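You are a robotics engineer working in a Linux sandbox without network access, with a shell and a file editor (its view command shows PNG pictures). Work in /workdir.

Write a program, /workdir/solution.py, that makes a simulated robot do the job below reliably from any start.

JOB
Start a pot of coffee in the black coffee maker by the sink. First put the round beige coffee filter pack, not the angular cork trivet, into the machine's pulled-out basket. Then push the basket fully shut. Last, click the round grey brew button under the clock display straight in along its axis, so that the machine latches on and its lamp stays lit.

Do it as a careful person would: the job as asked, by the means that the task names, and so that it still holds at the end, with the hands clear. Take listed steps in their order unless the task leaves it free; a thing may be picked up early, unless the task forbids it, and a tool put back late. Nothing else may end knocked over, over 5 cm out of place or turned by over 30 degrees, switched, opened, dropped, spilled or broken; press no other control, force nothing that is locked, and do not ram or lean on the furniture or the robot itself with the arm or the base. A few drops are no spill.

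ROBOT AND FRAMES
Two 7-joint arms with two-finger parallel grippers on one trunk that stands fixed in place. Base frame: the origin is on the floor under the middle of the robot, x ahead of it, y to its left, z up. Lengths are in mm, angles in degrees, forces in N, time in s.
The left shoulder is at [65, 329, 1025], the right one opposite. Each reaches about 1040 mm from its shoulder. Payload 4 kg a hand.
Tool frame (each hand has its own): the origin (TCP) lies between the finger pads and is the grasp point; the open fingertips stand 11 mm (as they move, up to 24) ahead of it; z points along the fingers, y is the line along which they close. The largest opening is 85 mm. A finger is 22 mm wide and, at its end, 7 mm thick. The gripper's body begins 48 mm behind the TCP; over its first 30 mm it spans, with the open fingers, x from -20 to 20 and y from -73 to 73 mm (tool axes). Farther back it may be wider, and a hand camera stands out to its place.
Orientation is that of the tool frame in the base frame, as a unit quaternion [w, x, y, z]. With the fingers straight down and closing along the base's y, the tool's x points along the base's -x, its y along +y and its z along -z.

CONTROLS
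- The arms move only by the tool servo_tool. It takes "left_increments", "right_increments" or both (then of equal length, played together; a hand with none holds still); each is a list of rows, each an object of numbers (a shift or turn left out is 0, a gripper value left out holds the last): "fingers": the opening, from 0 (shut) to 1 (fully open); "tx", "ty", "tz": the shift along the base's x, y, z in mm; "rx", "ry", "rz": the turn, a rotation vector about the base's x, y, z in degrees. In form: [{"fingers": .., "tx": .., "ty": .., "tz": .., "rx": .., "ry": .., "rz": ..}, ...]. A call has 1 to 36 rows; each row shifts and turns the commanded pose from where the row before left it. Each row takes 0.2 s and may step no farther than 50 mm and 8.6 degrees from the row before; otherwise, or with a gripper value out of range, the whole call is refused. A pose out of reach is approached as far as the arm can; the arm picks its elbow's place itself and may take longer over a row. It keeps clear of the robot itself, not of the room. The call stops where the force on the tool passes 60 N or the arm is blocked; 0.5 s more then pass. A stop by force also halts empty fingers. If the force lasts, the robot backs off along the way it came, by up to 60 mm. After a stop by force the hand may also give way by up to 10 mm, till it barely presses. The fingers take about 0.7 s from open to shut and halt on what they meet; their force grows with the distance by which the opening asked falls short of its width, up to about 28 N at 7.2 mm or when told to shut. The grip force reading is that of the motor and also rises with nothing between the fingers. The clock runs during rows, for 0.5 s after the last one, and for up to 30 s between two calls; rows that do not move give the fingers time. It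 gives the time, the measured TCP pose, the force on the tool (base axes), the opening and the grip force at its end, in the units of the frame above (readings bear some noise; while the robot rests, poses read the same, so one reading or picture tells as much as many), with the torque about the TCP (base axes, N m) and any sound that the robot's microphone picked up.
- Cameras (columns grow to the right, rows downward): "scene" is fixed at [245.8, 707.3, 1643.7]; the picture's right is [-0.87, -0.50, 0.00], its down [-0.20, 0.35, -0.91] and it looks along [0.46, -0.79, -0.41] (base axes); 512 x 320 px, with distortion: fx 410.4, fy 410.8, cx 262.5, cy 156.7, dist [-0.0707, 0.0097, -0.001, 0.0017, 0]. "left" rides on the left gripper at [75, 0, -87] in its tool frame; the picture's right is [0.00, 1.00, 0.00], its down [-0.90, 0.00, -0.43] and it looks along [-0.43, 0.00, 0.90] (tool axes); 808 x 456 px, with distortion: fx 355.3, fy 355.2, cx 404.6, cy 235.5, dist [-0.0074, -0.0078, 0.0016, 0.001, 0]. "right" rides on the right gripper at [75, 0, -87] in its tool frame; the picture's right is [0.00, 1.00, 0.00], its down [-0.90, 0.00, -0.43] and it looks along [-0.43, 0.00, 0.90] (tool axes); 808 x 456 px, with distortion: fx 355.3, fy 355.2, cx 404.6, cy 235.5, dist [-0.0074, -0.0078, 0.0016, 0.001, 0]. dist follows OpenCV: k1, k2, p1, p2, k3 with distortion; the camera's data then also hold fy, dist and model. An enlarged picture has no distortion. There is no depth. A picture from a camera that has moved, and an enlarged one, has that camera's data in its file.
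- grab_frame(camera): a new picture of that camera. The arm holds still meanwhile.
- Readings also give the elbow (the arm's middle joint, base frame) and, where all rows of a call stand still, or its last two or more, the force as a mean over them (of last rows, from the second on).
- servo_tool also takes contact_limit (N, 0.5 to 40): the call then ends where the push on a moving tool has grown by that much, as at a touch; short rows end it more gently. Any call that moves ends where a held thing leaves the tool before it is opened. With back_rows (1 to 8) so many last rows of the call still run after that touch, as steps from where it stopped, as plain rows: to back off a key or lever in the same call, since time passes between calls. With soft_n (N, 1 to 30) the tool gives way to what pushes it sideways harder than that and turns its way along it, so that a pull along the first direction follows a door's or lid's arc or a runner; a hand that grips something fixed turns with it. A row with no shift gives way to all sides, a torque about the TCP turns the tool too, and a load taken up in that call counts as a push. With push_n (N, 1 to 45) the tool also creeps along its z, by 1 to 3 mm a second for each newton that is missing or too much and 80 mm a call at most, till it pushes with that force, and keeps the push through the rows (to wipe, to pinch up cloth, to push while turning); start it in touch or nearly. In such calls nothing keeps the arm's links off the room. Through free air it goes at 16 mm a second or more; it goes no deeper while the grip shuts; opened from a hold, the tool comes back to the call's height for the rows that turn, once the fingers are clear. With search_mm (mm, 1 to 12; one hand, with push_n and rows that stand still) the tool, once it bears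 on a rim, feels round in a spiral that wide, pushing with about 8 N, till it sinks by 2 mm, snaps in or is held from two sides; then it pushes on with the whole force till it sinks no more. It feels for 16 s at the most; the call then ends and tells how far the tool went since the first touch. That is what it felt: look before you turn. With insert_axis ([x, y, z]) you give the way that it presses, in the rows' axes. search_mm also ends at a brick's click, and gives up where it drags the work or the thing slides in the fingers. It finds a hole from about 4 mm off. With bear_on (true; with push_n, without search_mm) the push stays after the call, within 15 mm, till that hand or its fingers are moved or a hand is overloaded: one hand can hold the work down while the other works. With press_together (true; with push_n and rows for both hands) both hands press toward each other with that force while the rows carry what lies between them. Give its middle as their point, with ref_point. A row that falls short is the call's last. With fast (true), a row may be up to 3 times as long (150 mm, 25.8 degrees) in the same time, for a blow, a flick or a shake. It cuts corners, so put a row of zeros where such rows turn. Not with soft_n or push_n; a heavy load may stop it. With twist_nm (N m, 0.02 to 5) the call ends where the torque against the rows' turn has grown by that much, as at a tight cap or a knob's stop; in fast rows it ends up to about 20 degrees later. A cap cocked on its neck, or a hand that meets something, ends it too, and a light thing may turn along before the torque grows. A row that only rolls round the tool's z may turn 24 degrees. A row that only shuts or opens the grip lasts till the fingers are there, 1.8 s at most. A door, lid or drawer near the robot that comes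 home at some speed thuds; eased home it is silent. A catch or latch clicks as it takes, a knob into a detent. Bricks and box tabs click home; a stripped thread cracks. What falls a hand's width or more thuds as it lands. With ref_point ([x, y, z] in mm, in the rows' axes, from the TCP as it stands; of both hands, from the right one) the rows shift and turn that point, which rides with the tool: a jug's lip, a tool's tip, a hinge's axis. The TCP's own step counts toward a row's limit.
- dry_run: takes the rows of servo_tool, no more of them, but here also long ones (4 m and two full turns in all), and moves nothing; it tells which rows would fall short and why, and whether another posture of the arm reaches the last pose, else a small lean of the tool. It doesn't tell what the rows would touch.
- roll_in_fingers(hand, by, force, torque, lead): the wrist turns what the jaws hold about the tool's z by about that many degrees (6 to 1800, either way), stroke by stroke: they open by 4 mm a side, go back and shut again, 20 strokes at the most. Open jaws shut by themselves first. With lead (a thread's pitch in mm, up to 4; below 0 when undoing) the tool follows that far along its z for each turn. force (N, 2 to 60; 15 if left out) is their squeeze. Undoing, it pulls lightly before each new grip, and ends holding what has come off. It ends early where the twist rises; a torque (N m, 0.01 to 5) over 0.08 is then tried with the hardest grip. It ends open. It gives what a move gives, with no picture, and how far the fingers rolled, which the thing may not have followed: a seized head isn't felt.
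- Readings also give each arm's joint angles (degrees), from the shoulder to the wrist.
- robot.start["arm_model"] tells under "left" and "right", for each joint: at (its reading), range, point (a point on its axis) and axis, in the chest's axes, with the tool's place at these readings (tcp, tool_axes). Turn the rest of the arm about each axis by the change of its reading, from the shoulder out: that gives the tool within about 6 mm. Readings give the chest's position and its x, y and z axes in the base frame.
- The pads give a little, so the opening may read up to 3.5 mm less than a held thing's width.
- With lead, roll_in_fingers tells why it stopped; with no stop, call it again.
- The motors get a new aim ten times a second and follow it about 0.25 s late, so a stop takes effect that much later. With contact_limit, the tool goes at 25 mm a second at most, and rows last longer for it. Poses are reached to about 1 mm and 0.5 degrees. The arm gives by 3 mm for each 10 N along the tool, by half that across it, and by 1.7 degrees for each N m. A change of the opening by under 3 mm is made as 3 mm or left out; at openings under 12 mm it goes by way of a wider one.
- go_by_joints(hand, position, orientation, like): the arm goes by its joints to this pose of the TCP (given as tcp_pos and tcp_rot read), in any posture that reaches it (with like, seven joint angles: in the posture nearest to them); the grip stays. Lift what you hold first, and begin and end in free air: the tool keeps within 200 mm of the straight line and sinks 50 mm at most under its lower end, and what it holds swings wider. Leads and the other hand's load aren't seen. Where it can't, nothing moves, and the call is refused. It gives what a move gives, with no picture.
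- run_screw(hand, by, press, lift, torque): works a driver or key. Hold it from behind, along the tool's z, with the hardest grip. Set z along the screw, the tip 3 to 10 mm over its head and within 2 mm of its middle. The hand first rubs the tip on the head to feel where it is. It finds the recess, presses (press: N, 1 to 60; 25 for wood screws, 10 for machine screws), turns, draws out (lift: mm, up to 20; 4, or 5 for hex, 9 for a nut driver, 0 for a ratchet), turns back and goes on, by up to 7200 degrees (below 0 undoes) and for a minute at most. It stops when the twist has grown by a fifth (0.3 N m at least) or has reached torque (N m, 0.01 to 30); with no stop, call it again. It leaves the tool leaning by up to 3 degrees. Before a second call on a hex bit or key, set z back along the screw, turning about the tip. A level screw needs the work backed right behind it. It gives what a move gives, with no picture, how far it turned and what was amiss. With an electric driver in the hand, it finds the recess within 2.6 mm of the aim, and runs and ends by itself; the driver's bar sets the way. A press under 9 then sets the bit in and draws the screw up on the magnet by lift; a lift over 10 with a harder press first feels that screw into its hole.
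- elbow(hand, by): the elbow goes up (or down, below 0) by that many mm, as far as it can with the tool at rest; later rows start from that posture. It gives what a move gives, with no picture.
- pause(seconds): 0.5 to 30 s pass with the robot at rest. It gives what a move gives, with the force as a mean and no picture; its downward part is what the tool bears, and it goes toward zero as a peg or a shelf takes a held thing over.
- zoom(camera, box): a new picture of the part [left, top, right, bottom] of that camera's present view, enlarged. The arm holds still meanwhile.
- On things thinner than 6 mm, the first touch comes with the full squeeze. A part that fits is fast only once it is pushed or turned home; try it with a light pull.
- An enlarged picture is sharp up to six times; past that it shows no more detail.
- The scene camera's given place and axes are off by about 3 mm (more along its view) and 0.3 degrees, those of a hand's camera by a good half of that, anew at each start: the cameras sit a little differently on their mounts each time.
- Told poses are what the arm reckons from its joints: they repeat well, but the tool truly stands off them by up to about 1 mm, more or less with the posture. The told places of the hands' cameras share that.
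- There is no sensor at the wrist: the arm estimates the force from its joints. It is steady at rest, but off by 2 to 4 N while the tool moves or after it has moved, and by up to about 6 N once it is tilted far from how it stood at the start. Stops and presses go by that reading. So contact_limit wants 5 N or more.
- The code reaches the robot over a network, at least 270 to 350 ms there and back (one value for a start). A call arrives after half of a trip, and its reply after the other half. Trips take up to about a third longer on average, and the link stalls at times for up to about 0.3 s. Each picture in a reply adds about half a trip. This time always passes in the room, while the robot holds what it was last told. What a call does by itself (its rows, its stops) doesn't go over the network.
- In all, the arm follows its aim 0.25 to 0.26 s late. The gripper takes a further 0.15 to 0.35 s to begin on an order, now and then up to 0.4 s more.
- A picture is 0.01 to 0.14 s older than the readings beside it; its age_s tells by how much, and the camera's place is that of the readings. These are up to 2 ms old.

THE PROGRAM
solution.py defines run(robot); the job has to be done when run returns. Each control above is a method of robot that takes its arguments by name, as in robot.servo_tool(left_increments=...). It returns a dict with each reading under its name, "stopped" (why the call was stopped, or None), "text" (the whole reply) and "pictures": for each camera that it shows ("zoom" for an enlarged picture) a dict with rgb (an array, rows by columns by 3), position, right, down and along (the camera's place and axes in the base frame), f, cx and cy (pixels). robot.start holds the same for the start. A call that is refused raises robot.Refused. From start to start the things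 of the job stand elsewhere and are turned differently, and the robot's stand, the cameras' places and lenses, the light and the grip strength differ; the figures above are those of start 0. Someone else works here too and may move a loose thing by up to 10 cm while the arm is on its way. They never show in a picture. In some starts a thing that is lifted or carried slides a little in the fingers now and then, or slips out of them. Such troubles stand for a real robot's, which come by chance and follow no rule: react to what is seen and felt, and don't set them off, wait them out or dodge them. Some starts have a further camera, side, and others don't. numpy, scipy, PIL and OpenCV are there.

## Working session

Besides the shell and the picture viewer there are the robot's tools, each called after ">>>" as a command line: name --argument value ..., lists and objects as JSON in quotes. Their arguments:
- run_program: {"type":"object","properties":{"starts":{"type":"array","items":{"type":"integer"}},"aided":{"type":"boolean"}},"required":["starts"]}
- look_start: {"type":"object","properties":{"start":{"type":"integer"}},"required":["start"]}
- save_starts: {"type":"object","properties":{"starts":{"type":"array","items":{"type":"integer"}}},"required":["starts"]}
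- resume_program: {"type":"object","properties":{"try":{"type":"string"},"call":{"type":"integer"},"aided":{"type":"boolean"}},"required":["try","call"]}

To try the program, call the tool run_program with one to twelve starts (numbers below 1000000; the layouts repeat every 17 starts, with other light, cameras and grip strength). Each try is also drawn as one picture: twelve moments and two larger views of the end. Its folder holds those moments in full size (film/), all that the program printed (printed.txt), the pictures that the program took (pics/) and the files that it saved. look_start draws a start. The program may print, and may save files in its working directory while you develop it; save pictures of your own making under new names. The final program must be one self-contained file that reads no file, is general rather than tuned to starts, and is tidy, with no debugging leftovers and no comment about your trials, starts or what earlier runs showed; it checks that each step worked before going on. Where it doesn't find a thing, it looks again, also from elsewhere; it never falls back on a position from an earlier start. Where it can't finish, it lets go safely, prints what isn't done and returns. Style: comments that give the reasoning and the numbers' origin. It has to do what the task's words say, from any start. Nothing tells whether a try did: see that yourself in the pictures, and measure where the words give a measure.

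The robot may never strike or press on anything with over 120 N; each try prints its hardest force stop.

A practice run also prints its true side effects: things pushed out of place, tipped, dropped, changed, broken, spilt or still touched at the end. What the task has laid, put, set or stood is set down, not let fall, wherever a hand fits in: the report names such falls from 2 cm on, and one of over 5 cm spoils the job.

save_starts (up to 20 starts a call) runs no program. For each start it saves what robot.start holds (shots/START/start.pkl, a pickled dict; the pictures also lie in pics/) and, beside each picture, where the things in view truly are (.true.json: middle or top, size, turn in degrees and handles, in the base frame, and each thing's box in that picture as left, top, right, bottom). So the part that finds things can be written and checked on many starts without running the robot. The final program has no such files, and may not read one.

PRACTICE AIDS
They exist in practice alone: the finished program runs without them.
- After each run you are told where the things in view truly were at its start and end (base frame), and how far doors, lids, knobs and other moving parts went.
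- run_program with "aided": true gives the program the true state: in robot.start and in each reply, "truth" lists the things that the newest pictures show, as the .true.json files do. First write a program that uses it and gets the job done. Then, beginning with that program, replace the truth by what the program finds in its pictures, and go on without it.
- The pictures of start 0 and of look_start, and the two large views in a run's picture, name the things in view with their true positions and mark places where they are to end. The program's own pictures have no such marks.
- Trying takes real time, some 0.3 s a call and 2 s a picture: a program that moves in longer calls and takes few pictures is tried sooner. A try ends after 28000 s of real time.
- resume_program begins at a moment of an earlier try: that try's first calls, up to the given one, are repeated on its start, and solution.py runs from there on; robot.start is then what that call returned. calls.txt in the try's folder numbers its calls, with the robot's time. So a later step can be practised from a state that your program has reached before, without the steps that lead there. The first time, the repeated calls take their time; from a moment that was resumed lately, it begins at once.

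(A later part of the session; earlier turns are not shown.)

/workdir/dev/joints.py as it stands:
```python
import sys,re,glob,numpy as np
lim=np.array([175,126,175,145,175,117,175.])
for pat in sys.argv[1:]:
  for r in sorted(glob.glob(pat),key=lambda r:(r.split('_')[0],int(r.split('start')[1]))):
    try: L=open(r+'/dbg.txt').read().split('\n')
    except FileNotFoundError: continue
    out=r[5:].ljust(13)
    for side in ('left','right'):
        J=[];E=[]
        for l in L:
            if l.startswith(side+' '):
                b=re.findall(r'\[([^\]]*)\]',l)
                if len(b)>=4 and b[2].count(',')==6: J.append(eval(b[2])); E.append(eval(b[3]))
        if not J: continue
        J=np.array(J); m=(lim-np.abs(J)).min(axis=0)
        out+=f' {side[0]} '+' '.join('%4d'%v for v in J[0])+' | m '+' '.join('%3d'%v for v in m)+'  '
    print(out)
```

>>> run_program --starts '[114,115,116,117,118,122,129,134,136,139,146,151]'

```text
start 114: the program ran to its end; ended at 145 s after 62 calls; force stops 0; side effects: none; picture: runs/021_start114/film.png
truly, at the start (base frame, mm): coffee filter pack middle [795.0, -130.0, 930.0], turned 39.0 degrees; inside of the coffee filter basket top [869.0, -138.0, 1124.0], turned -123.0 degrees; coffee filter basket middle [865.0, -144.0, 1131.0], slid to 140.0 (shut 0.0, open 140.0); brew button middle [868.0, 30.0, 1169.0], slid to -0.0 (shut 0.0, open 3.0); toilet door middle [608.0, 615.0, 896.0], turned to 0.0 degrees (shut 0.0, open 100.0)
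truly, at the end (base frame, mm): coffee filter pack middle [948.0, -19.0, 1133.0], turned 40.0 degrees; coffee filter basket middle [941.0, -27.0, 1131.0], slid to 0.0 (shut 0.0, open 140.0); brew button middle [868.0, 30.0, 1169.0], slid to -0.0 (shut 0.0, open 3.0); cork trivet middle [1002.0, -267.0, 926.0], turned -110.0 degrees; coffee maker lid middle [943.0, -21.0, 1243.0], turned to 0.0 degrees (shut 0.0, open 130.0); coffee maker middle [973.0, -38.0, 1078.0], turned -123.0 degrees; coffee carafe middle [937.0, 6.0, 1029.0], turned -73.0 degrees; tap spout middle [744.0, -624.0, 1002.0], turned to 0.0 degrees (shut 0.0, open 80.0); hot tap middle [832.0, -667.0, 969.0], turned to 0.0 degrees (shut 0.0, open 120.0)
truly, parts that move: coffee filter basket slides from 0 (shut) to 140 (open) mm: 140 at the start, -0 to 140 on the way, 0 at the end; brew button slides from 0 (shut) to 3 (open) mm: -0 at the start, -0 to 2.3 on the way, -0 at the end; toilet door turns from 0 (shut) to 100 (open) degrees: 0 at the start, 0 to 0 on the way, 0 at the end; coffee maker lid turns from 0 (shut) to 130 (open) degrees: 0 at the start, 0 to 0 on the way, 0 at the end; top sink drawer slides from 0 (shut) to 352 (open) mm: 0 at the start, 0 to 0 on the way, 0 at the end; tap spout turns from 0 (shut) to 80 (open) degrees: 0 at the start, 0 to 0 on the way, 0 at the end; hot tap turns from 0 (shut) to 120 (open) degrees: 0 at the start, 0 to 0 on the way, 0 at the end
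The pack is in the basket, the basket is shut and the lamp is lit.

start 115: the program ran to its end; ended at 211 s after 98 calls; force stops 0; side effects: none; picture: runs/021_start115/film.png
truly, at the start (base frame, mm): coffee filter pack middle [731.0, -110.0, 931.0], turned 138.0 degrees; coffee filter basket middle [829.0, -179.0, 1131.0], slid to 140.0 (shut 0.0, open 140.0); brew button middle [832.0, -5.0, 1169.0], slid to -0.0 (shut 0.0, open 3.0); toilet door middle [573.0, 580.0, 896.0], turned to 0.0 degrees (shut 0.0, open 100.0); tap spout middle [708.0, -660.0, 1002.0], turned to 0.0 degrees (shut 0.0, open 80.0)
truly, at the end (base frame, mm): coffee filter pack middle [904.0, -58.0, 1133.0], turned 143.0 degrees; coffee filter basket middle [906.0, -62.0, 1131.0], slid to 0.0 (shut 0.0, open 140.0); brew button middle [832.0, -5.0, 1169.0], slid to -0.0 (shut 0.0, open 3.0); cork trivet middle [966.0, -302.0, 926.0], turned -110.0 degrees; coffee maker lid middle [907.0, -56.0, 1243.0], turned to 0.0 degrees (shut 0.0, open 130.0); coffee maker middle [938.0, -74.0, 1078.0], turned -123.0 degrees; coffee carafe middle [902.0, -29.0, 1029.0], turned -73.0 degrees; tap spout middle [708.0, -660.0, 1002.0], turned to 0.0 degrees (shut 0.0, open 80.0); hot tap middle [797.0, -702.0, 969.0], turned to 0.0 degrees (shut 0.0, open 120.0)
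truly, parts that move: coffee filter basket slides from 0 (shut) to 140 (open) mm: 140 at the start, -0 to 140 on the way, 0 at the end; brew button slides from 0 (shut) to 3 (open) mm: -0 at the start, -0 to 2.8 on the way, -0 at the end; toilet door turns from 0 (shut) to 100 (open) degrees: 0 at the start, 0 to 0 on the way, 0 at the end; tap spout turns from 0 (shut) to 80 (open) degrees: 0 at the start, 0 to 0 on the way, 0 at the end; coffee maker lid turns from 0 (shut) to 130 (open) degrees: 0 at the start, 0 to 0 on the way, 0 at the end; top sink drawer slides from 0 (shut) to 352 (open) mm: 0 at the start, 0 to 0 on the way, 0 at the end; hot tap turns from 0 (shut) to 120 (open) degrees: 0 at the start, 0 to 0 on the way, 0 at the end
Trying again: the pack is no longer where it was.
Trying again: the hand is too flat for the basket and has to take the pack anew.
The pack is in the basket, the basket is shut and the lamp is lit.

start 116: the program ran to its end; ended at 198 s after 90 calls; force stops 0; side effects: none; picture: runs/021_start116/film.png
truly, at the start (base frame, mm): coffee filter pack middle [675.0, -96.0, 931.0], turned -28.0 degrees; coffee filter basket middle [794.0, -144.0, 1131.0], slid to 140.0 (shut 0.0, open 140.0); brew button middle [797.0, 30.0, 1169.0], slid to -0.0 (shut 0.0, open 3.0); toilet door middle [537.0, 615.0, 896.0], turned to 0.0 degrees (shut 0.0, open 100.0); tap spout middle [673.0, -624.0, 1002.0], turned to 0.0 degrees (shut 0.0, open 80.0)
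truly, at the end (base frame, mm): coffee filter pack middle [876.0, -18.0, 1133.0], turned -24.0 degrees; coffee filter basket middle [870.0, -27.0, 1131.0], slid to 0.0 (shut 0.0, open 140.0); brew button middle [797.0, 30.0, 1169.0], slid to -0.0 (shut 0.0, open 3.0); cork trivet middle [931.0, -267.0, 926.0], turned -110.0 degrees; coffee maker lid middle [872.0, -21.0, 1243.0], turned to 0.0 degrees (shut 0.0, open 130.0); coffee maker middle [903.0, -38.0, 1078.0], turned -123.0 degrees; coffee carafe middle [866.0, 6.0, 1029.0], turned -73.0 degrees; tap spout middle [673.0, -624.0, 1002.0], turned to 0.0 degrees (shut 0.0, open 80.0); hot tap middle [762.0, -667.0, 969.0], turned to 0.0 degrees (shut 0.0, open 120.0)
truly, parts that move: coffee filter basket slides from 0 (shut) to 140 (open) mm: 140 at the start, -0 to 140 on the way, 0 at the end; brew button slides from 0 (shut) to 3 (open) mm: -0 at the start, -0 to 2.6 on the way, -0 at the end; toilet door turns from 0 (shut) to 100 (open) degrees: 0 at the start, 0 to 0 on the way, 0 at the end; tap spout turns from 0 (shut) to 80 (open) degrees: 0 at the start, 0 to 0 on the way, 0 at the end; coffee maker lid turns from 0 (shut) to 130 (open) degrees: 0 at the start, 0 to 0 on the way, 0 at the end; top sink drawer slides from 0 (shut) to 352 (open) mm: 0 at the start, 0 to 0 on the way, 0 at the end; hot tap turns from 0 (shut) to 120 (open) degrees: 0 at the start, 0 to 0 on the way, 0 at the end
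Trying again: the pack slid down in the fingers.
The pack is in the basket, the basket is shut and the lamp is lit.

start 117: the program ran to its end; ended at 141 s after 58 calls; force stops 0; side effects: none; picture: runs/021_start117/film.png
truly, at the start (base frame, mm): coffee filter pack middle [835.0, -244.0, 930.0], turned -76.0 degrees; coffee filter basket middle [865.0, -144.0, 1131.0], slid to 140.0 (shut 0.0, open 140.0); brew button middle [868.0, 30.0, 1169.0], slid to -0.0 (shut 0.0, open 3.0); tap spout middle [744.0, -624.0, 1002.0], turned to 0.0 degrees (shut 0.0, open 80.0); toilet door middle [608.0, 615.0, 896.0], turned to 0.0 degrees (shut 0.0, open 100.0)
truly, at the end (base frame, mm): coffee filter pack middle [948.0, -27.0, 1133.0], turned -70.0 degrees; coffee filter basket middle [941.0, -27.0, 1131.0], slid to 0.0 (shut 0.0, open 140.0); brew button middle [868.0, 30.0, 1169.0], slid to -0.0 (shut 0.0, open 3.0); cork trivet middle [1002.0, -267.0, 926.0], turned -110.0 degrees; coffee maker lid middle [943.0, -21.0, 1243.0], turned to 0.0 degrees (shut 0.0, open 130.0); coffee maker middle [973.0, -38.0, 1078.0], turned -123.0 degrees; coffee carafe middle [937.0, 6.0, 1029.0], turned -73.0 degrees; tap spout middle [744.0, -624.0, 1002.0], turned to 0.0 degrees (shut 0.0, open 80.0); hot tap middle [832.0, -667.0, 969.0], turned to 0.0 degrees (shut 0.0, open 120.0)
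truly, parts that move: coffee filter basket slides from 0 (shut) to 140 (open) mm: 140 at the start, -0 to 140 on the way, 0 at the end; brew button slides from 0 (shut) to 3 (open) mm: -0 at the start, -0 to 2.2 on the way, -0 at the end; tap spout turns from 0 (shut) to 80 (open) degrees: 0 at the start, 0 to 0 on the way, 0 at the end; toilet door turns from 0 (shut) to 100 (open) degrees: 0 at the start, 0 to 0 on the way, 0 at the end; coffee maker lid turns from 0 (shut) to 130 (open) degrees: 0 at the start, 0 to 0 on the way, 0 at the end; top sink drawer slides from 0 (shut) to 352 (open) mm: 0 at the start, 0 to 0 on the way, 0 at the end; hot tap turns from 0 (shut) to 120 (open) degrees: 0 at the start, 0 to 0 on the way, 0 at the end
The pack is in the basket, the basket is shut and the lamp is lit.

start 118: the program ran to its end; ended at 147 s after 62 calls; force stops 0; side effects: none; picture: runs/021_start118/film.png
truly, at the start (base frame, mm): coffee filter pack middle [762.0, -148.0, 930.0], turned 74.0 degrees; coffee filter basket middle [829.0, -109.0, 1131.0], slid to 140.0 (shut 0.0, open 140.0); brew button middle [832.0, 66.0, 1169.0], slid to -0.0 (shut 0.0, open 3.0); tap spout middle [708.0, -589.0, 1002.0], turned to 0.0 degrees (shut 0.0, open 80.0); toilet door middle [573.0, 651.0, 896.0], turned to 0.0 degrees (shut 0.0, open 100.0); hot tap middle [797.0, -631.0, 969.0], turned to 0.0 degrees (shut 0.0, open 120.0)
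truly, at the end (base frame, mm): coffee filter pack middle [907.0, 13.0, 1133.0], turned 75.0 degrees; inside of the coffee filter basket top [910.0, 15.0, 1124.0], turned -123.0 degrees; coffee filter basket middle [906.0, 9.0, 1131.0], slid to 0.0 (shut 0.0, open 140.0); brew button middle [832.0, 66.0, 1169.0], slid to -0.0 (shut 0.0, open 3.0); cork trivet middle [966.0, -232.0, 926.0], turned -110.0 degrees; coffee maker lid middle [907.0, 15.0, 1243.0], turned to 0.0 degrees (shut 0.0, open 130.0); coffee maker middle [938.0, -3.0, 1078.0], turned -123.0 degrees; coffee carafe middle [902.0, 42.0, 1029.0], turned -73.0 degrees; tap spout middle [708.0, -589.0, 1002.0], turned to 0.0 degrees (shut 0.0, open 80.0); hot tap middle [797.0, -631.0, 969.0], turned to 0.0 degrees (shut 0.0, open 120.0)
truly, parts that move: coffee filter basket slides from 0 (shut) to 140 (open) mm: 140 at the start, -0 to 140 on the way, 0 at the end; brew button slides from 0 (shut) to 3 (open) mm: -0 at the start, -0 to 2.5 on the way, -0 at the end; tap spout turns from 0 (shut) to 80 (open) degrees: 0 at the start, 0 to 0 on the way, 0 at the end; toilet door turns from 0 (shut) to 100 (open) degrees: 0 at the start, 0 to 0 on the way, 0 at the end; hot tap turns from 0 (shut) to 120 (open) degrees: 0 at the start, 0 to 0 on the way, 0 at the end; coffee maker lid turns from 0 (shut) to 130 (open) degrees: 0 at the start, 0 to 0 on the way, 0 at the end; top sink drawer slides from 0 (shut) to 352 (open) mm: 0 at the start, 0 to 0 on the way, 0 at the end
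The pack is in the basket, the basket is shut and the lamp is lit.

start 122: the program ran to its end; ended at 142 s after 61 calls; force stops 0; side effects: none; picture: runs/021_start122/film.png
truly, at the start (base frame, mm): coffee filter pack middle [647.0, -176.0, 933.0], turned -133.0 degrees; inside of the coffee filter basket top [834.0, -173.0, 1124.0], turned -123.0 degrees; coffee filter basket middle [829.0, -179.0, 1131.0], slid to 140.0 (shut 0.0, open 140.0); brew button middle [832.0, -5.0, 1169.0], slid to -0.0 (shut 0.0, open 3.0); toilet door middle [573.0, 580.0, 896.0], turned to 0.0 degrees (shut 0.0, open 100.0); tap spout middle [708.0, -660.0, 1002.0], turned to 0.0 degrees (shut 0.0, open 80.0)
truly, at the end (base frame, mm): coffee filter pack middle [912.0, -52.0, 1133.0], turned -135.0 degrees; coffee filter basket middle [906.0, -62.0, 1131.0], slid to 0.0 (shut 0.0, open 140.0); brew button middle [832.0, -5.0, 1169.0], slid to -0.0 (shut 0.0, open 3.0); cork trivet middle [966.0, -302.0, 926.0], turned -110.0 degrees; coffee maker lid middle [907.0, -56.0, 1243.0], turned to 0.0 degrees (shut 0.0, open 130.0); coffee maker middle [938.0, -74.0, 1078.0], turned -123.0 degrees; coffee carafe middle [902.0, -29.0, 1029.0], turned -73.0 degrees; tap spout middle [708.0, -660.0, 1002.0], turned to 0.0 degrees (shut 0.0, open 80.0); hot tap middle [797.0, -702.0, 969.0], turned to 0.0 degrees (shut 0.0, open 120.0)
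truly, parts that move: coffee filter basket slides from 0 (shut) to 140 (open) mm: 140 at the start, -0 to 140 on the way, 0 at the end; brew button slides from 0 (shut) to 3 (open) mm: -0 at the start, -0 to 2.6 on the way, -0 at the end; toilet door turns from 0 (shut) to 100 (open) degrees: 0 at the start, 0 to 0 on the way, 0 at the end; tap spout turns from 0 (shut) to 80 (open) degrees: 0 at the start, 0 to 0 on the way, 0 at the end; coffee maker lid turns from 0 (shut) to 130 (open) degrees: 0 at the start, 0 to 0 on the way, 0 at the end; top sink drawer slides from 0 (shut) to 352 (open) mm: 0 at the start, 0 to 0 on the way, 0 at the end; hot tap turns from 0 (shut) to 120 (open) degrees: 0 at the start, 0 to 0 on the way, 0 at the end
The pack is in the basket, the basket is shut and the lamp is lit.

start 129: the program ran to its end; ended at 200 s after 86 calls; force stops 0; side effects: none; picture: runs/021_start129/film.png
truly, at the start (base frame, mm): coffee filter pack middle [819.0, -198.0, 930.0], turned 59.0 degrees; inside of the coffee filter basket top [834.0, -102.0, 1124.0], turned -123.0 degrees; coffee filter basket middle [829.0, -109.0, 1131.0], slid to 140.0 (shut 0.0, open 140.0); brew button middle [832.0, 66.0, 1169.0], slid to -0.0 (shut 0.0, open 3.0); tap spout middle [708.0, -589.0, 1002.0], turned to 0.0 degrees (shut 0.0, open 80.0); toilet door middle [573.0, 651.0, 896.0], turned to 0.0 degrees (shut 0.0, open 100.0)
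truly, at the end (base frame, mm): coffee filter pack middle [915.0, 22.0, 1133.0], turned 68.0 degrees; coffee filter basket middle [906.0, 9.0, 1131.0], slid to 0.0 (shut 0.0, open 140.0); brew button middle [833.0, 66.0, 1169.0], slid to -0.0 (shut 0.0, open 3.0); cork trivet middle [966.0, -232.0, 926.0], turned -110.0 degrees; coffee maker lid middle [908.0, 15.0, 1243.0], turned to 0.0 degrees (shut 0.0, open 130.0); coffee maker middle [938.0, -3.0, 1078.0], turned -123.0 degrees; coffee carafe middle [902.0, 42.0, 1029.0], turned -73.0 degrees; tap spout middle [708.0, -589.0, 1002.0], turned to 0.0 degrees (shut 0.0, open 80.0); hot tap middle [797.0, -631.0, 969.0], turned to 0.0 degrees (shut 0.0, open 120.0)
truly, parts that move: coffee filter basket slides from 0 (shut) to 140 (open) mm: 140 at the start, -0 to 140 on the way, 0 at the end; brew button slides from 0 (shut) to 3 (open) mm: -0 at the start, -0 to 2.5 on the way, -0 at the end; tap spout turns from 0 (shut) to 80 (open) degrees: 0 at the start, 0 to 0 on the way, 0 at the end; toilet door turns from 0 (shut) to 100 (open) degrees: 0 at the start, 0 to 0 on the way, 0 at the end; coffee maker lid turns from 0 (shut) to 130 (open) degrees: 0 at the start, 0 to 0 on the way, 0 at the end; top sink drawer slides from 0 (shut) to 352 (open) mm: 0 at the start, 0 to 0 on the way, 0 at the end; hot tap turns from 0 (shut) to 120 (open) degrees: 0 at the start, 0 to 0 on the way, 0 at the end
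Trying again: the hand is too flat for the basket and has to take the pack anew.
The pack is in the basket, the basket is shut and the lamp is lit.

start 134: the program ran to its end; ended at 139 s after 58 calls; force stops 0; side effects: none; picture: runs/021_start134/film.png
truly, at the start (base frame, mm): coffee filter pack middle [835.0, -244.0, 930.0], turned -76.0 degrees; inside of the coffee filter basket top [869.0, -138.0, 1124.0], turned -123.0 degrees; coffee filter basket middle [865.0, -144.0, 1131.0], slid to 140.0 (shut 0.0, open 140.0); toilet door middle [608.0, 615.0, 896.0], turned to 0.0 degrees (shut 0.0, open 100.0)
truly, at the end (base frame, mm): coffee filter pack middle [944.0, -21.0, 1133.0], turned -75.0 degrees; coffee filter basket middle [941.0, -27.0, 1131.0], slid to 0.0 (shut 0.0, open 140.0); brew button middle [868.0, 30.0, 1169.0], slid to -0.0 (shut 0.0, open 3.0); cork trivet middle [1002.0, -267.0, 926.0], turned -110.0 degrees; coffee maker lid middle [943.0, -21.0, 1243.0], turned to 0.0 degrees (shut 0.0, open 130.0); coffee maker middle [973.0, -38.0, 1078.0], turned -123.0 degrees; coffee carafe middle [937.0, 6.0, 1029.0], turned -73.0 degrees; tap spout middle [744.0, -624.0, 1002.0], turned to 0.0 degrees (shut 0.0, open 80.0); hot tap middle [832.0, -667.0, 969.0], turned to 0.0 degrees (shut 0.0, open 120.0)
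truly, parts that move: coffee filter basket slides from 0 (shut) to 140 (open) mm: 140 at the start, -0 to 140 on the way, 0 at the end; toilet door turns from 0 (shut) to 100 (open) degrees: 0 at the start, 0 to 0 on the way, 0 at the end; brew button slides from 0 (shut) to 3 (open) mm: -0 at the start, -0 to 2.2 on the way, -0 at the end; coffee maker lid turns from 0 (shut) to 130 (open) degrees: 0 at the start, 0 to 0 on the way, 0 at the end; top sink drawer slides from 0 (shut) to 352 (open) mm: 0 at the start, 0 to 0 on the way, 0 at the end; tap spout turns from 0 (shut) to 80 (open) degrees: 0 at the start, 0 to 0 on the way, 0 at the end; hot tap turns from 0 (shut) to 120 (open) degrees: 0 at the start, 0 to 0 on the way, 0 at the end
The pack is in the basket, the basket is shut and the lamp is lit.

start 136: the program ran to its end; ended at 140 s after 60 calls; force stops 0; side effects: none; picture: runs/021_start136/film.png
truly, at the start (base frame, mm): coffee filter pack middle [687.0, -102.0, 931.0], turned 130.0 degrees; inside of the coffee filter basket top [834.0, -102.0, 1124.0], turned -123.0 degrees; coffee filter basket middle [829.0, -109.0, 1131.0], slid to 140.0 (shut 0.0, open 140.0); brew button middle [832.0, 66.0, 1169.0], slid to -0.0 (shut 0.0, open 3.0); tap spout middle [708.0, -589.0, 1002.0], turned to 0.0 degrees (shut 0.0, open 80.0); toilet door middle [573.0, 651.0, 896.0], turned to 0.0 degrees (shut 0.0, open 100.0); hot tap middle [797.0, -631.0, 969.0], turned to 0.0 degrees (shut 0.0, open 120.0)
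truly, at the end (base frame, mm): coffee filter pack middle [913.0, 18.0, 1133.0], turned 128.0 degrees; coffee filter basket middle [906.0, 9.0, 1131.0], slid to 0.0 (shut 0.0, open 140.0); brew button middle [832.0, 66.0, 1169.0], slid to -0.0 (shut 0.0, open 3.0); cork trivet middle [966.0, -232.0, 926.0], turned -110.0 degrees; coffee maker lid middle [907.0, 15.0, 1243.0], turned to 0.0 degrees (shut 0.0, open 130.0); coffee maker middle [938.0, -3.0, 1078.0], turned -123.0 degrees; coffee carafe middle [902.0, 42.0, 1029.0], turned -73.0 degrees; tap spout middle [708.0, -589.0, 1002.0], turned to 0.0 degrees (shut 0.0, open 80.0); hot tap middle [797.0, -631.0, 969.0], turned to 0.0 degrees (shut 0.0, open 120.0)
truly, parts that move: coffee filter basket slides from 0 (shut) to 140 (open) mm: 140 at the start, -0 to 140 on the way, 0 at the end; brew button slides from 0 (shut) to 3 (open) mm: -0 at the start, -0 to 2.6 on the way, -0 at the end; tap spout turns from 0 (shut) to 80 (open) degrees: 0 at the start, 0 to 0 on the way, 0 at the end; toilet door turns from 0 (shut) to 100 (open) degrees: 0 at the start, 0 to 0 on the way, 0 at the end; hot tap turns from 0 (shut) to 120 (open) degrees: 0 at the start, 0 to 0 on the way, 0 at the end; coffee maker lid turns from 0 (shut) to 130 (open) degrees: 0 at the start, 0 to 0 on the way, 0 at the end; top sink drawer slides from 0 (shut) to 352 (open) mm: 0 at the start, 0 to 0 on the way, 0 at the end
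The pack is in the basket, the basket is shut and the lamp is lit.

start 139: the program ran to its end; ended at 145 s after 62 calls; force stops 0; side effects: none; picture: runs/021_start139/film.png
truly, at the start (base frame, mm): coffee filter pack middle [647.0, -176.0, 933.0], turned -133.0 degrees; inside of the coffee filter basket top [834.0, -173.0, 1124.0], turned -123.0 degrees; coffee filter basket middle [829.0, -179.0, 1131.0], slid to 140.0 (shut 0.0, open 140.0); toilet door middle [573.0, 580.0, 896.0], turned to 0.0 degrees (shut 0.0, open 100.0)
truly, at the end (base frame, mm): coffee filter pack middle [910.0, -56.0, 1133.0], turned -131.0 degrees; coffee filter basket middle [906.0, -62.0, 1131.0], slid to 0.0 (shut 0.0, open 140.0); brew button middle [832.0, -5.0, 1169.0], slid to -0.0 (shut 0.0, open 3.0); cork trivet middle [966.0, -302.0, 926.0], turned -110.0 degrees; coffee maker lid middle [907.0, -56.0, 1243.0], turned to 0.0 degrees (shut 0.0, open 130.0); coffee maker middle [938.0, -74.0, 1078.0], turned -123.0 degrees; coffee carafe middle [902.0, -29.0, 1029.0], turned -73.0 degrees; tap spout middle [708.0, -660.0, 1002.0], turned to 0.0 degrees (shut 0.0, open 80.0); hot tap middle [797.0, -702.0, 969.0], turned to 0.0 degrees (shut 0.0, open 120.0)
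truly, parts that move: coffee filter basket slides from 0 (shut) to 140 (open) mm: 140 at the start, -0 to 140 on the way, 0 at the end; toilet door turns from 0 (shut) to 100 (open) degrees: 0 at the start, 0 to 0 on the way, 0 at the end; brew button slides from 0 (shut) to 3 (open) mm: -0 at the start, -0 to 2.6 on the way, -0 at the end; coffee maker lid turns from 0 (shut) to 130 (open) degrees: 0 at the start, 0 to 0 on the way, 0 at the end; top sink drawer slides from 0 (shut) to 352 (open) mm: 0 at the start, 0 to 0 on the way, 0 at the end; tap spout turns from 0 (shut) to 80 (open) degrees: 0 at the start, 0 to 0 on the way, 0 at the end; hot tap turns from 0 (shut) to 120 (open) degrees: 0 at the start, 0 to 0 on the way, 0 at the end
The pack is in the basket, the basket is shut and the lamp is lit.

start 146: the program ran to its end; ended at 198 s after 88 calls; force stops 0; side effects: none; picture: runs/021_start146/film.png
truly, at the start (base frame, mm): coffee filter pack middle [819.0, -198.0, 930.0], turned 59.0 degrees; coffee filter basket middle [829.0, -109.0, 1131.0], slid to 140.0 (shut 0.0, open 140.0); brew button middle [832.0, 66.0, 1169.0], slid to -0.0 (shut 0.0, open 3.0); tap spout middle [708.0, -589.0, 1002.0], turned to 0.0 degrees (shut 0.0, open 80.0); toilet door middle [573.0, 651.0, 896.0], turned to 0.0 degrees (shut 0.0, open 100.0)
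truly, at the end (base frame, mm): coffee filter pack middle [912.0, 17.0, 1133.0], turned 78.0 degrees; coffee filter basket middle [906.0, 9.0, 1131.0], slid to 0.0 (shut 0.0, open 140.0); brew button middle [832.0, 66.0, 1169.0], slid to -0.0 (shut 0.0, open 3.0); cork trivet middle [966.0, -232.0, 926.0], turned -110.0 degrees; coffee maker lid middle [907.0, 15.0, 1243.0], turned to 0.0 degrees (shut 0.0, open 130.0); coffee maker middle [938.0, -3.0, 1078.0], turned -123.0 degrees; coffee carafe middle [902.0, 42.0, 1029.0], turned -73.0 degrees; tap spout middle [708.0, -589.0, 1002.0], turned to 0.0 degrees (shut 0.0, open 80.0); hot tap middle [797.0, -631.0, 969.0], turned to 0.0 degrees (shut 0.0, open 120.0)
truly, parts that move: coffee filter basket slides from 0 (shut) to 140 (open) mm: 140 at the start, -0 to 140 on the way, 0 at the end; brew button slides from 0 (shut) to 3 (open) mm: -0 at the start, -0 to 2.3 on the way, -0 at the end; tap spout turns from 0 (shut) to 80 (open) degrees: 0 at the start, 0 to 0 on the way, 0 at the end; toilet door turns from 0 (shut) to 100 (open) degrees: 0 at the start, 0 to 0 on the way, 0 at the end; coffee maker lid turns from 0 (shut) to 130 (open) degrees: 0 at the start, 0 to 0 on the way, 0 at the end; top sink drawer slides from 0 (shut) to 352 (open) mm: 0 at the start, 0 to 0 on the way, 0 at the end; hot tap turns from 0 (shut) to 120 (open) degrees: 0 at the start, 0 to 0 on the way, 0 at the end
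Trying again: the hand is too flat for the basket and has to take the pack anew.
The pack is in the basket, the basket is shut and the lamp is lit.

start 151: the program ran to its end; ended at 138 s after 60 calls; force stops 0; side effects: none; picture: runs/021_start151/film.png
truly, at the start (base frame, mm): coffee filter pack middle [835.0, -244.0, 930.0], turned -76.0 degrees; coffee filter basket middle [865.0, -144.0, 1131.0], slid to 140.0 (shut 0.0, open 140.0); toilet door middle [608.0, 615.0, 896.0], turned to 0.0 degrees (shut 0.0, open 100.0)
truly, at the end (base frame, mm): coffee filter pack middle [949.0, -19.0, 1133.0], turned -75.0 degrees; coffee filter basket middle [941.0, -26.0, 1131.0], slid to 0.0 (shut 0.0, open 140.0); brew button middle [868.0, 31.0, 1169.0], slid to -0.0 (shut 0.0, open 3.0); cork trivet middle [1002.0, -267.0, 926.0], turned -110.0 degrees; coffee maker lid middle [943.0, -21.0, 1243.0], turned to 0.0 degrees (shut 0.0, open 130.0); coffee maker middle [974.0, -38.0, 1078.0], turned -123.0 degrees; coffee carafe middle [938.0, 7.0, 1029.0], turned -73.0 degrees; tap spout middle [744.0, -624.0, 1002.0], turned to 0.0 degrees (shut 0.0, open 80.0); hot tap middle [832.0, -667.0, 969.0], turned to 0.0 degrees (shut 0.0, open 120.0)
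truly, parts that move: coffee filter basket slides from 0 (shut) to 140 (open) mm: 140 at the start, -0 to 140 on the way, 0 at the end; toilet door turns from 0 (shut) to 100 (open) degrees: 0 at the start, 0 to 0 on the way, 0 at the end; brew button slides from 0 (shut) to 3 (open) mm: -0 at the start, -0 to 2.4 on the way, -0 at the end; coffee maker lid turns from 0 (shut) to 130 (open) degrees: 0 at the start, 0 to 0 on the way, 0 at the end; top sink drawer slides from 0 (shut) to 352 (open) mm: 0 at the start, 0 to 0 on the way, 0 at the end; tap spout turns from 0 (shut) to 80 (open) degrees: 0 at the start, 0 to 0 on the way, 0 at the end; hot tap turns from 0 (shut) to 120 (open) degrees: 0 at the start, 0 to 0 on the way, 0 at the end
The pack is in the basket, the basket is shut and the lamp is lit.
```

```bash
cd /workdir && python dev/sum.py 'runs/021*' | cut -c1-260 | head -120; python dev/joints.py 'runs/021*'; grep -c REFUSED runs/021*/dbg.txt; wc solution.py
```

```text
021_start114 h-32.7 | g6/45 80.4/2N 80.0/8N slide [1 -1 -1] slide [1 -0 -1] in basket [-0 0 -3] push -1 open 0.3 <click> press 3 lamp 255 241
021_start115 h-33.6 | g5/48 open 139.0 | g-7/40 80.8/5N 80.8/7N slide [2 2 -1] open 139.1 | g17/48 82.1/2N 82.1/6N 81.1/12N slide [0 2 -1] slide [2 2 -1] 80.8/19N in basket [-1 -0 -0] push 2 open -0.7 <click> press 5 lamp 255 237
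021_start116 h-32.6 | g6/48 80.1/3N 80.1/6N 79.6/8N 78.8/9N slide [2 -1 -13] open 140.3 | g-6/48 82.7/2N 82.7/5N 82.4/8N 81.1/6N slide [1 -2 -1] slide [1 -2 -1] in basket [7 1 -3] push -4 open 0.9 <click> press 3 lamp 247 224
021_start117 h-32.1 | g7/48 82.4/4N 82.0/8N slide [0 1 -2] 80.8/5N slide [-1 1 -1] in basket [0 0 -1] push 3 open 1.9 <click> press 1 lamp 223 199
021_start118 h-33.3 | g6/48 80.8/1N 80.4/6N 80.0/12N slide [1 1 -1] slide [1 1 -0] in basket [-2 1 4] push 0 open -0.4 <click> press 3 lamp 253 236
021_start122 h-33.1 | g6/48 80.9/4N 80.4/6N 79.7/12N slide [2 -1 -1] slide [2 -1 -1] 79.2/18N in basket [-0 0 -6] push -2 open 0.5 <click> press 2 lamp 241 230
021_start129 h-33.1 | g6/40 83.6/4N 83.2/8N slide [2 -1 -1] open 138.9 | g-6/48 82.7/2N 82.5/5N 82.1/8N slide [1 -1 -0] slide [2 -1 1] in basket [-1 0 -2] push -6 open -0.8 <click> press 2 lamp 255 238
021_start134 h-32.4 | g7/48 82.3/3N 81.9/8N slide [2 1 -1] slide [1 1 -0] in basket [1 1 -5] push -2 open 0.2 <click> press 3 lamp 254 231
021_start136 h-32.9 | g6/48 83.2/4N 83.2/7N 82.7/10N slide [1 -1 -1] slide [2 -1 -1] 82.5/15N in basket [-1 1 -0] push -4 open -0.3 <click> press 2 lamp 254 241
021_start139 h-33.0 | g6/48 82.1/2N 81.7/4N 81.4/7N 81.4/11N slide [3 2 -1] slide [3 2 -1] in basket [-1 1 -0] push -3 open -0.3 <click> press 2 lamp 255 237
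021_start146 h-33.0 | g6/40 83.1/5N 83.7/5N 83.1/8N slide [1 1 -1] open 138.8 | g-6/48 81.2/4N 80.9/6N 80.9/11N slide [1 1 -1] slide [1 1 -1] 79.0/7N in basket [0 -0 -2] push -3 open -0.2 <click> press 3 lamp 254 234
021_start151 h-32.6 | g6/45 82.5/4N 82.5/7N 82.2/12N slide [1 1 -1] slide [1 1 -1] in basket [-0 0 -0] push -3 open 0.4 <click> press 3 lamp 254 236
021_start114  l  -58    5  -42  137   52  -60  -26 | m 116  68  97   6 121  52 135   r   43    2   17  115   44   20  -56 | m 122  55  85  29 127  51 116  
021_start115  l  -55    5  -38  136   53  -61  -27 | m 119  64  91   6 121  53 140   r  -17   -4  -38  120   35   17  -47 | m 115  46  71  24  56  50  59  
021_start116  l  -56    5  -40  136   52  -61  -27 | m 113  66  91   6 121  51 144   r  -27   -8  -52  121   31   18  -47 | m 104  78  62  23  82  46  70  
021_start117  l  -53    5  -36  136   53  -61  -27 | m 121  68  96   6 121  53 136   r   49    1   26  116   41   18  -51 | m 122  56  88  28 132  37 106  
021_start118  l  -53    5  -36  136   53  -61  -28 | m 111  77 102   6 121  51 142   r   55    0   18  117   55   28  -73 | m 120  55  81  27 117  48 100  
021_start122  l  -52    5  -35  137   53  -62  -27 | m 122  64  91   6 121  54 139   r   -9   -3  -31  119   37   18  -47 | m 116  47  72  24  80  48  74  
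021_start129  l  -57    5  -40  136   53  -61  -27 | m 109  73  96   6 121  49 139   r   48    1   11  116   55   28  -73 | m 114  57  84  28  75  47  54  
021_start134  l  -56    5  -39  136   53  -61  -27 | m 118  69  97   6 121  53 136   r   57    1   33  116   45   19  -55 | m 117  56  87  28 129  39 109  
021_start136  l  -56    5  -39  136   53  -60  -27 | m 109  72  94   6 121  49 138   r   65    0   29  117   55   27  -72 | m 109  55  82  27 118  47 101  
021_start139  l  -55    5  -39  136   53  -61  -27 | m 119  64  92   6 121  53 140   r  -11   -3  -32  120   38   16  -48 | m 116  46  72  24  81  50  73  
021_start146  l  -53    5  -37  136   52  -61  -27 | m 109  72  95   6 122  49 138   r   71    0   36  117   55   27  -72 | m  80  57  84  27 118  49 100  
021_start151  l  -58    6  -42  136   52  -61  -26 | m 116  68  97   6 121  52 135   r   59    2   34  115   43   19  -54 | m 115  55  85  28 127  52 116  
runs/021_start114/dbg.txt:0
runs/021_start115/dbg.txt:0
runs/021_start116/dbg.txt:0
runs/021_start117/dbg.txt:0
runs/021_start118/dbg.txt:0
runs/021_start122/dbg.txt:0
runs/021_start129/dbg.txt:0
runs/021_start134/dbg.txt:0
runs/021_start136/dbg.txt:0
runs/021_start139/dbg.txt:0
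runs/021_start146/dbg.txt:0
runs/021_start151/dbg.txt:0
  842  5178 42683 solution.py
```

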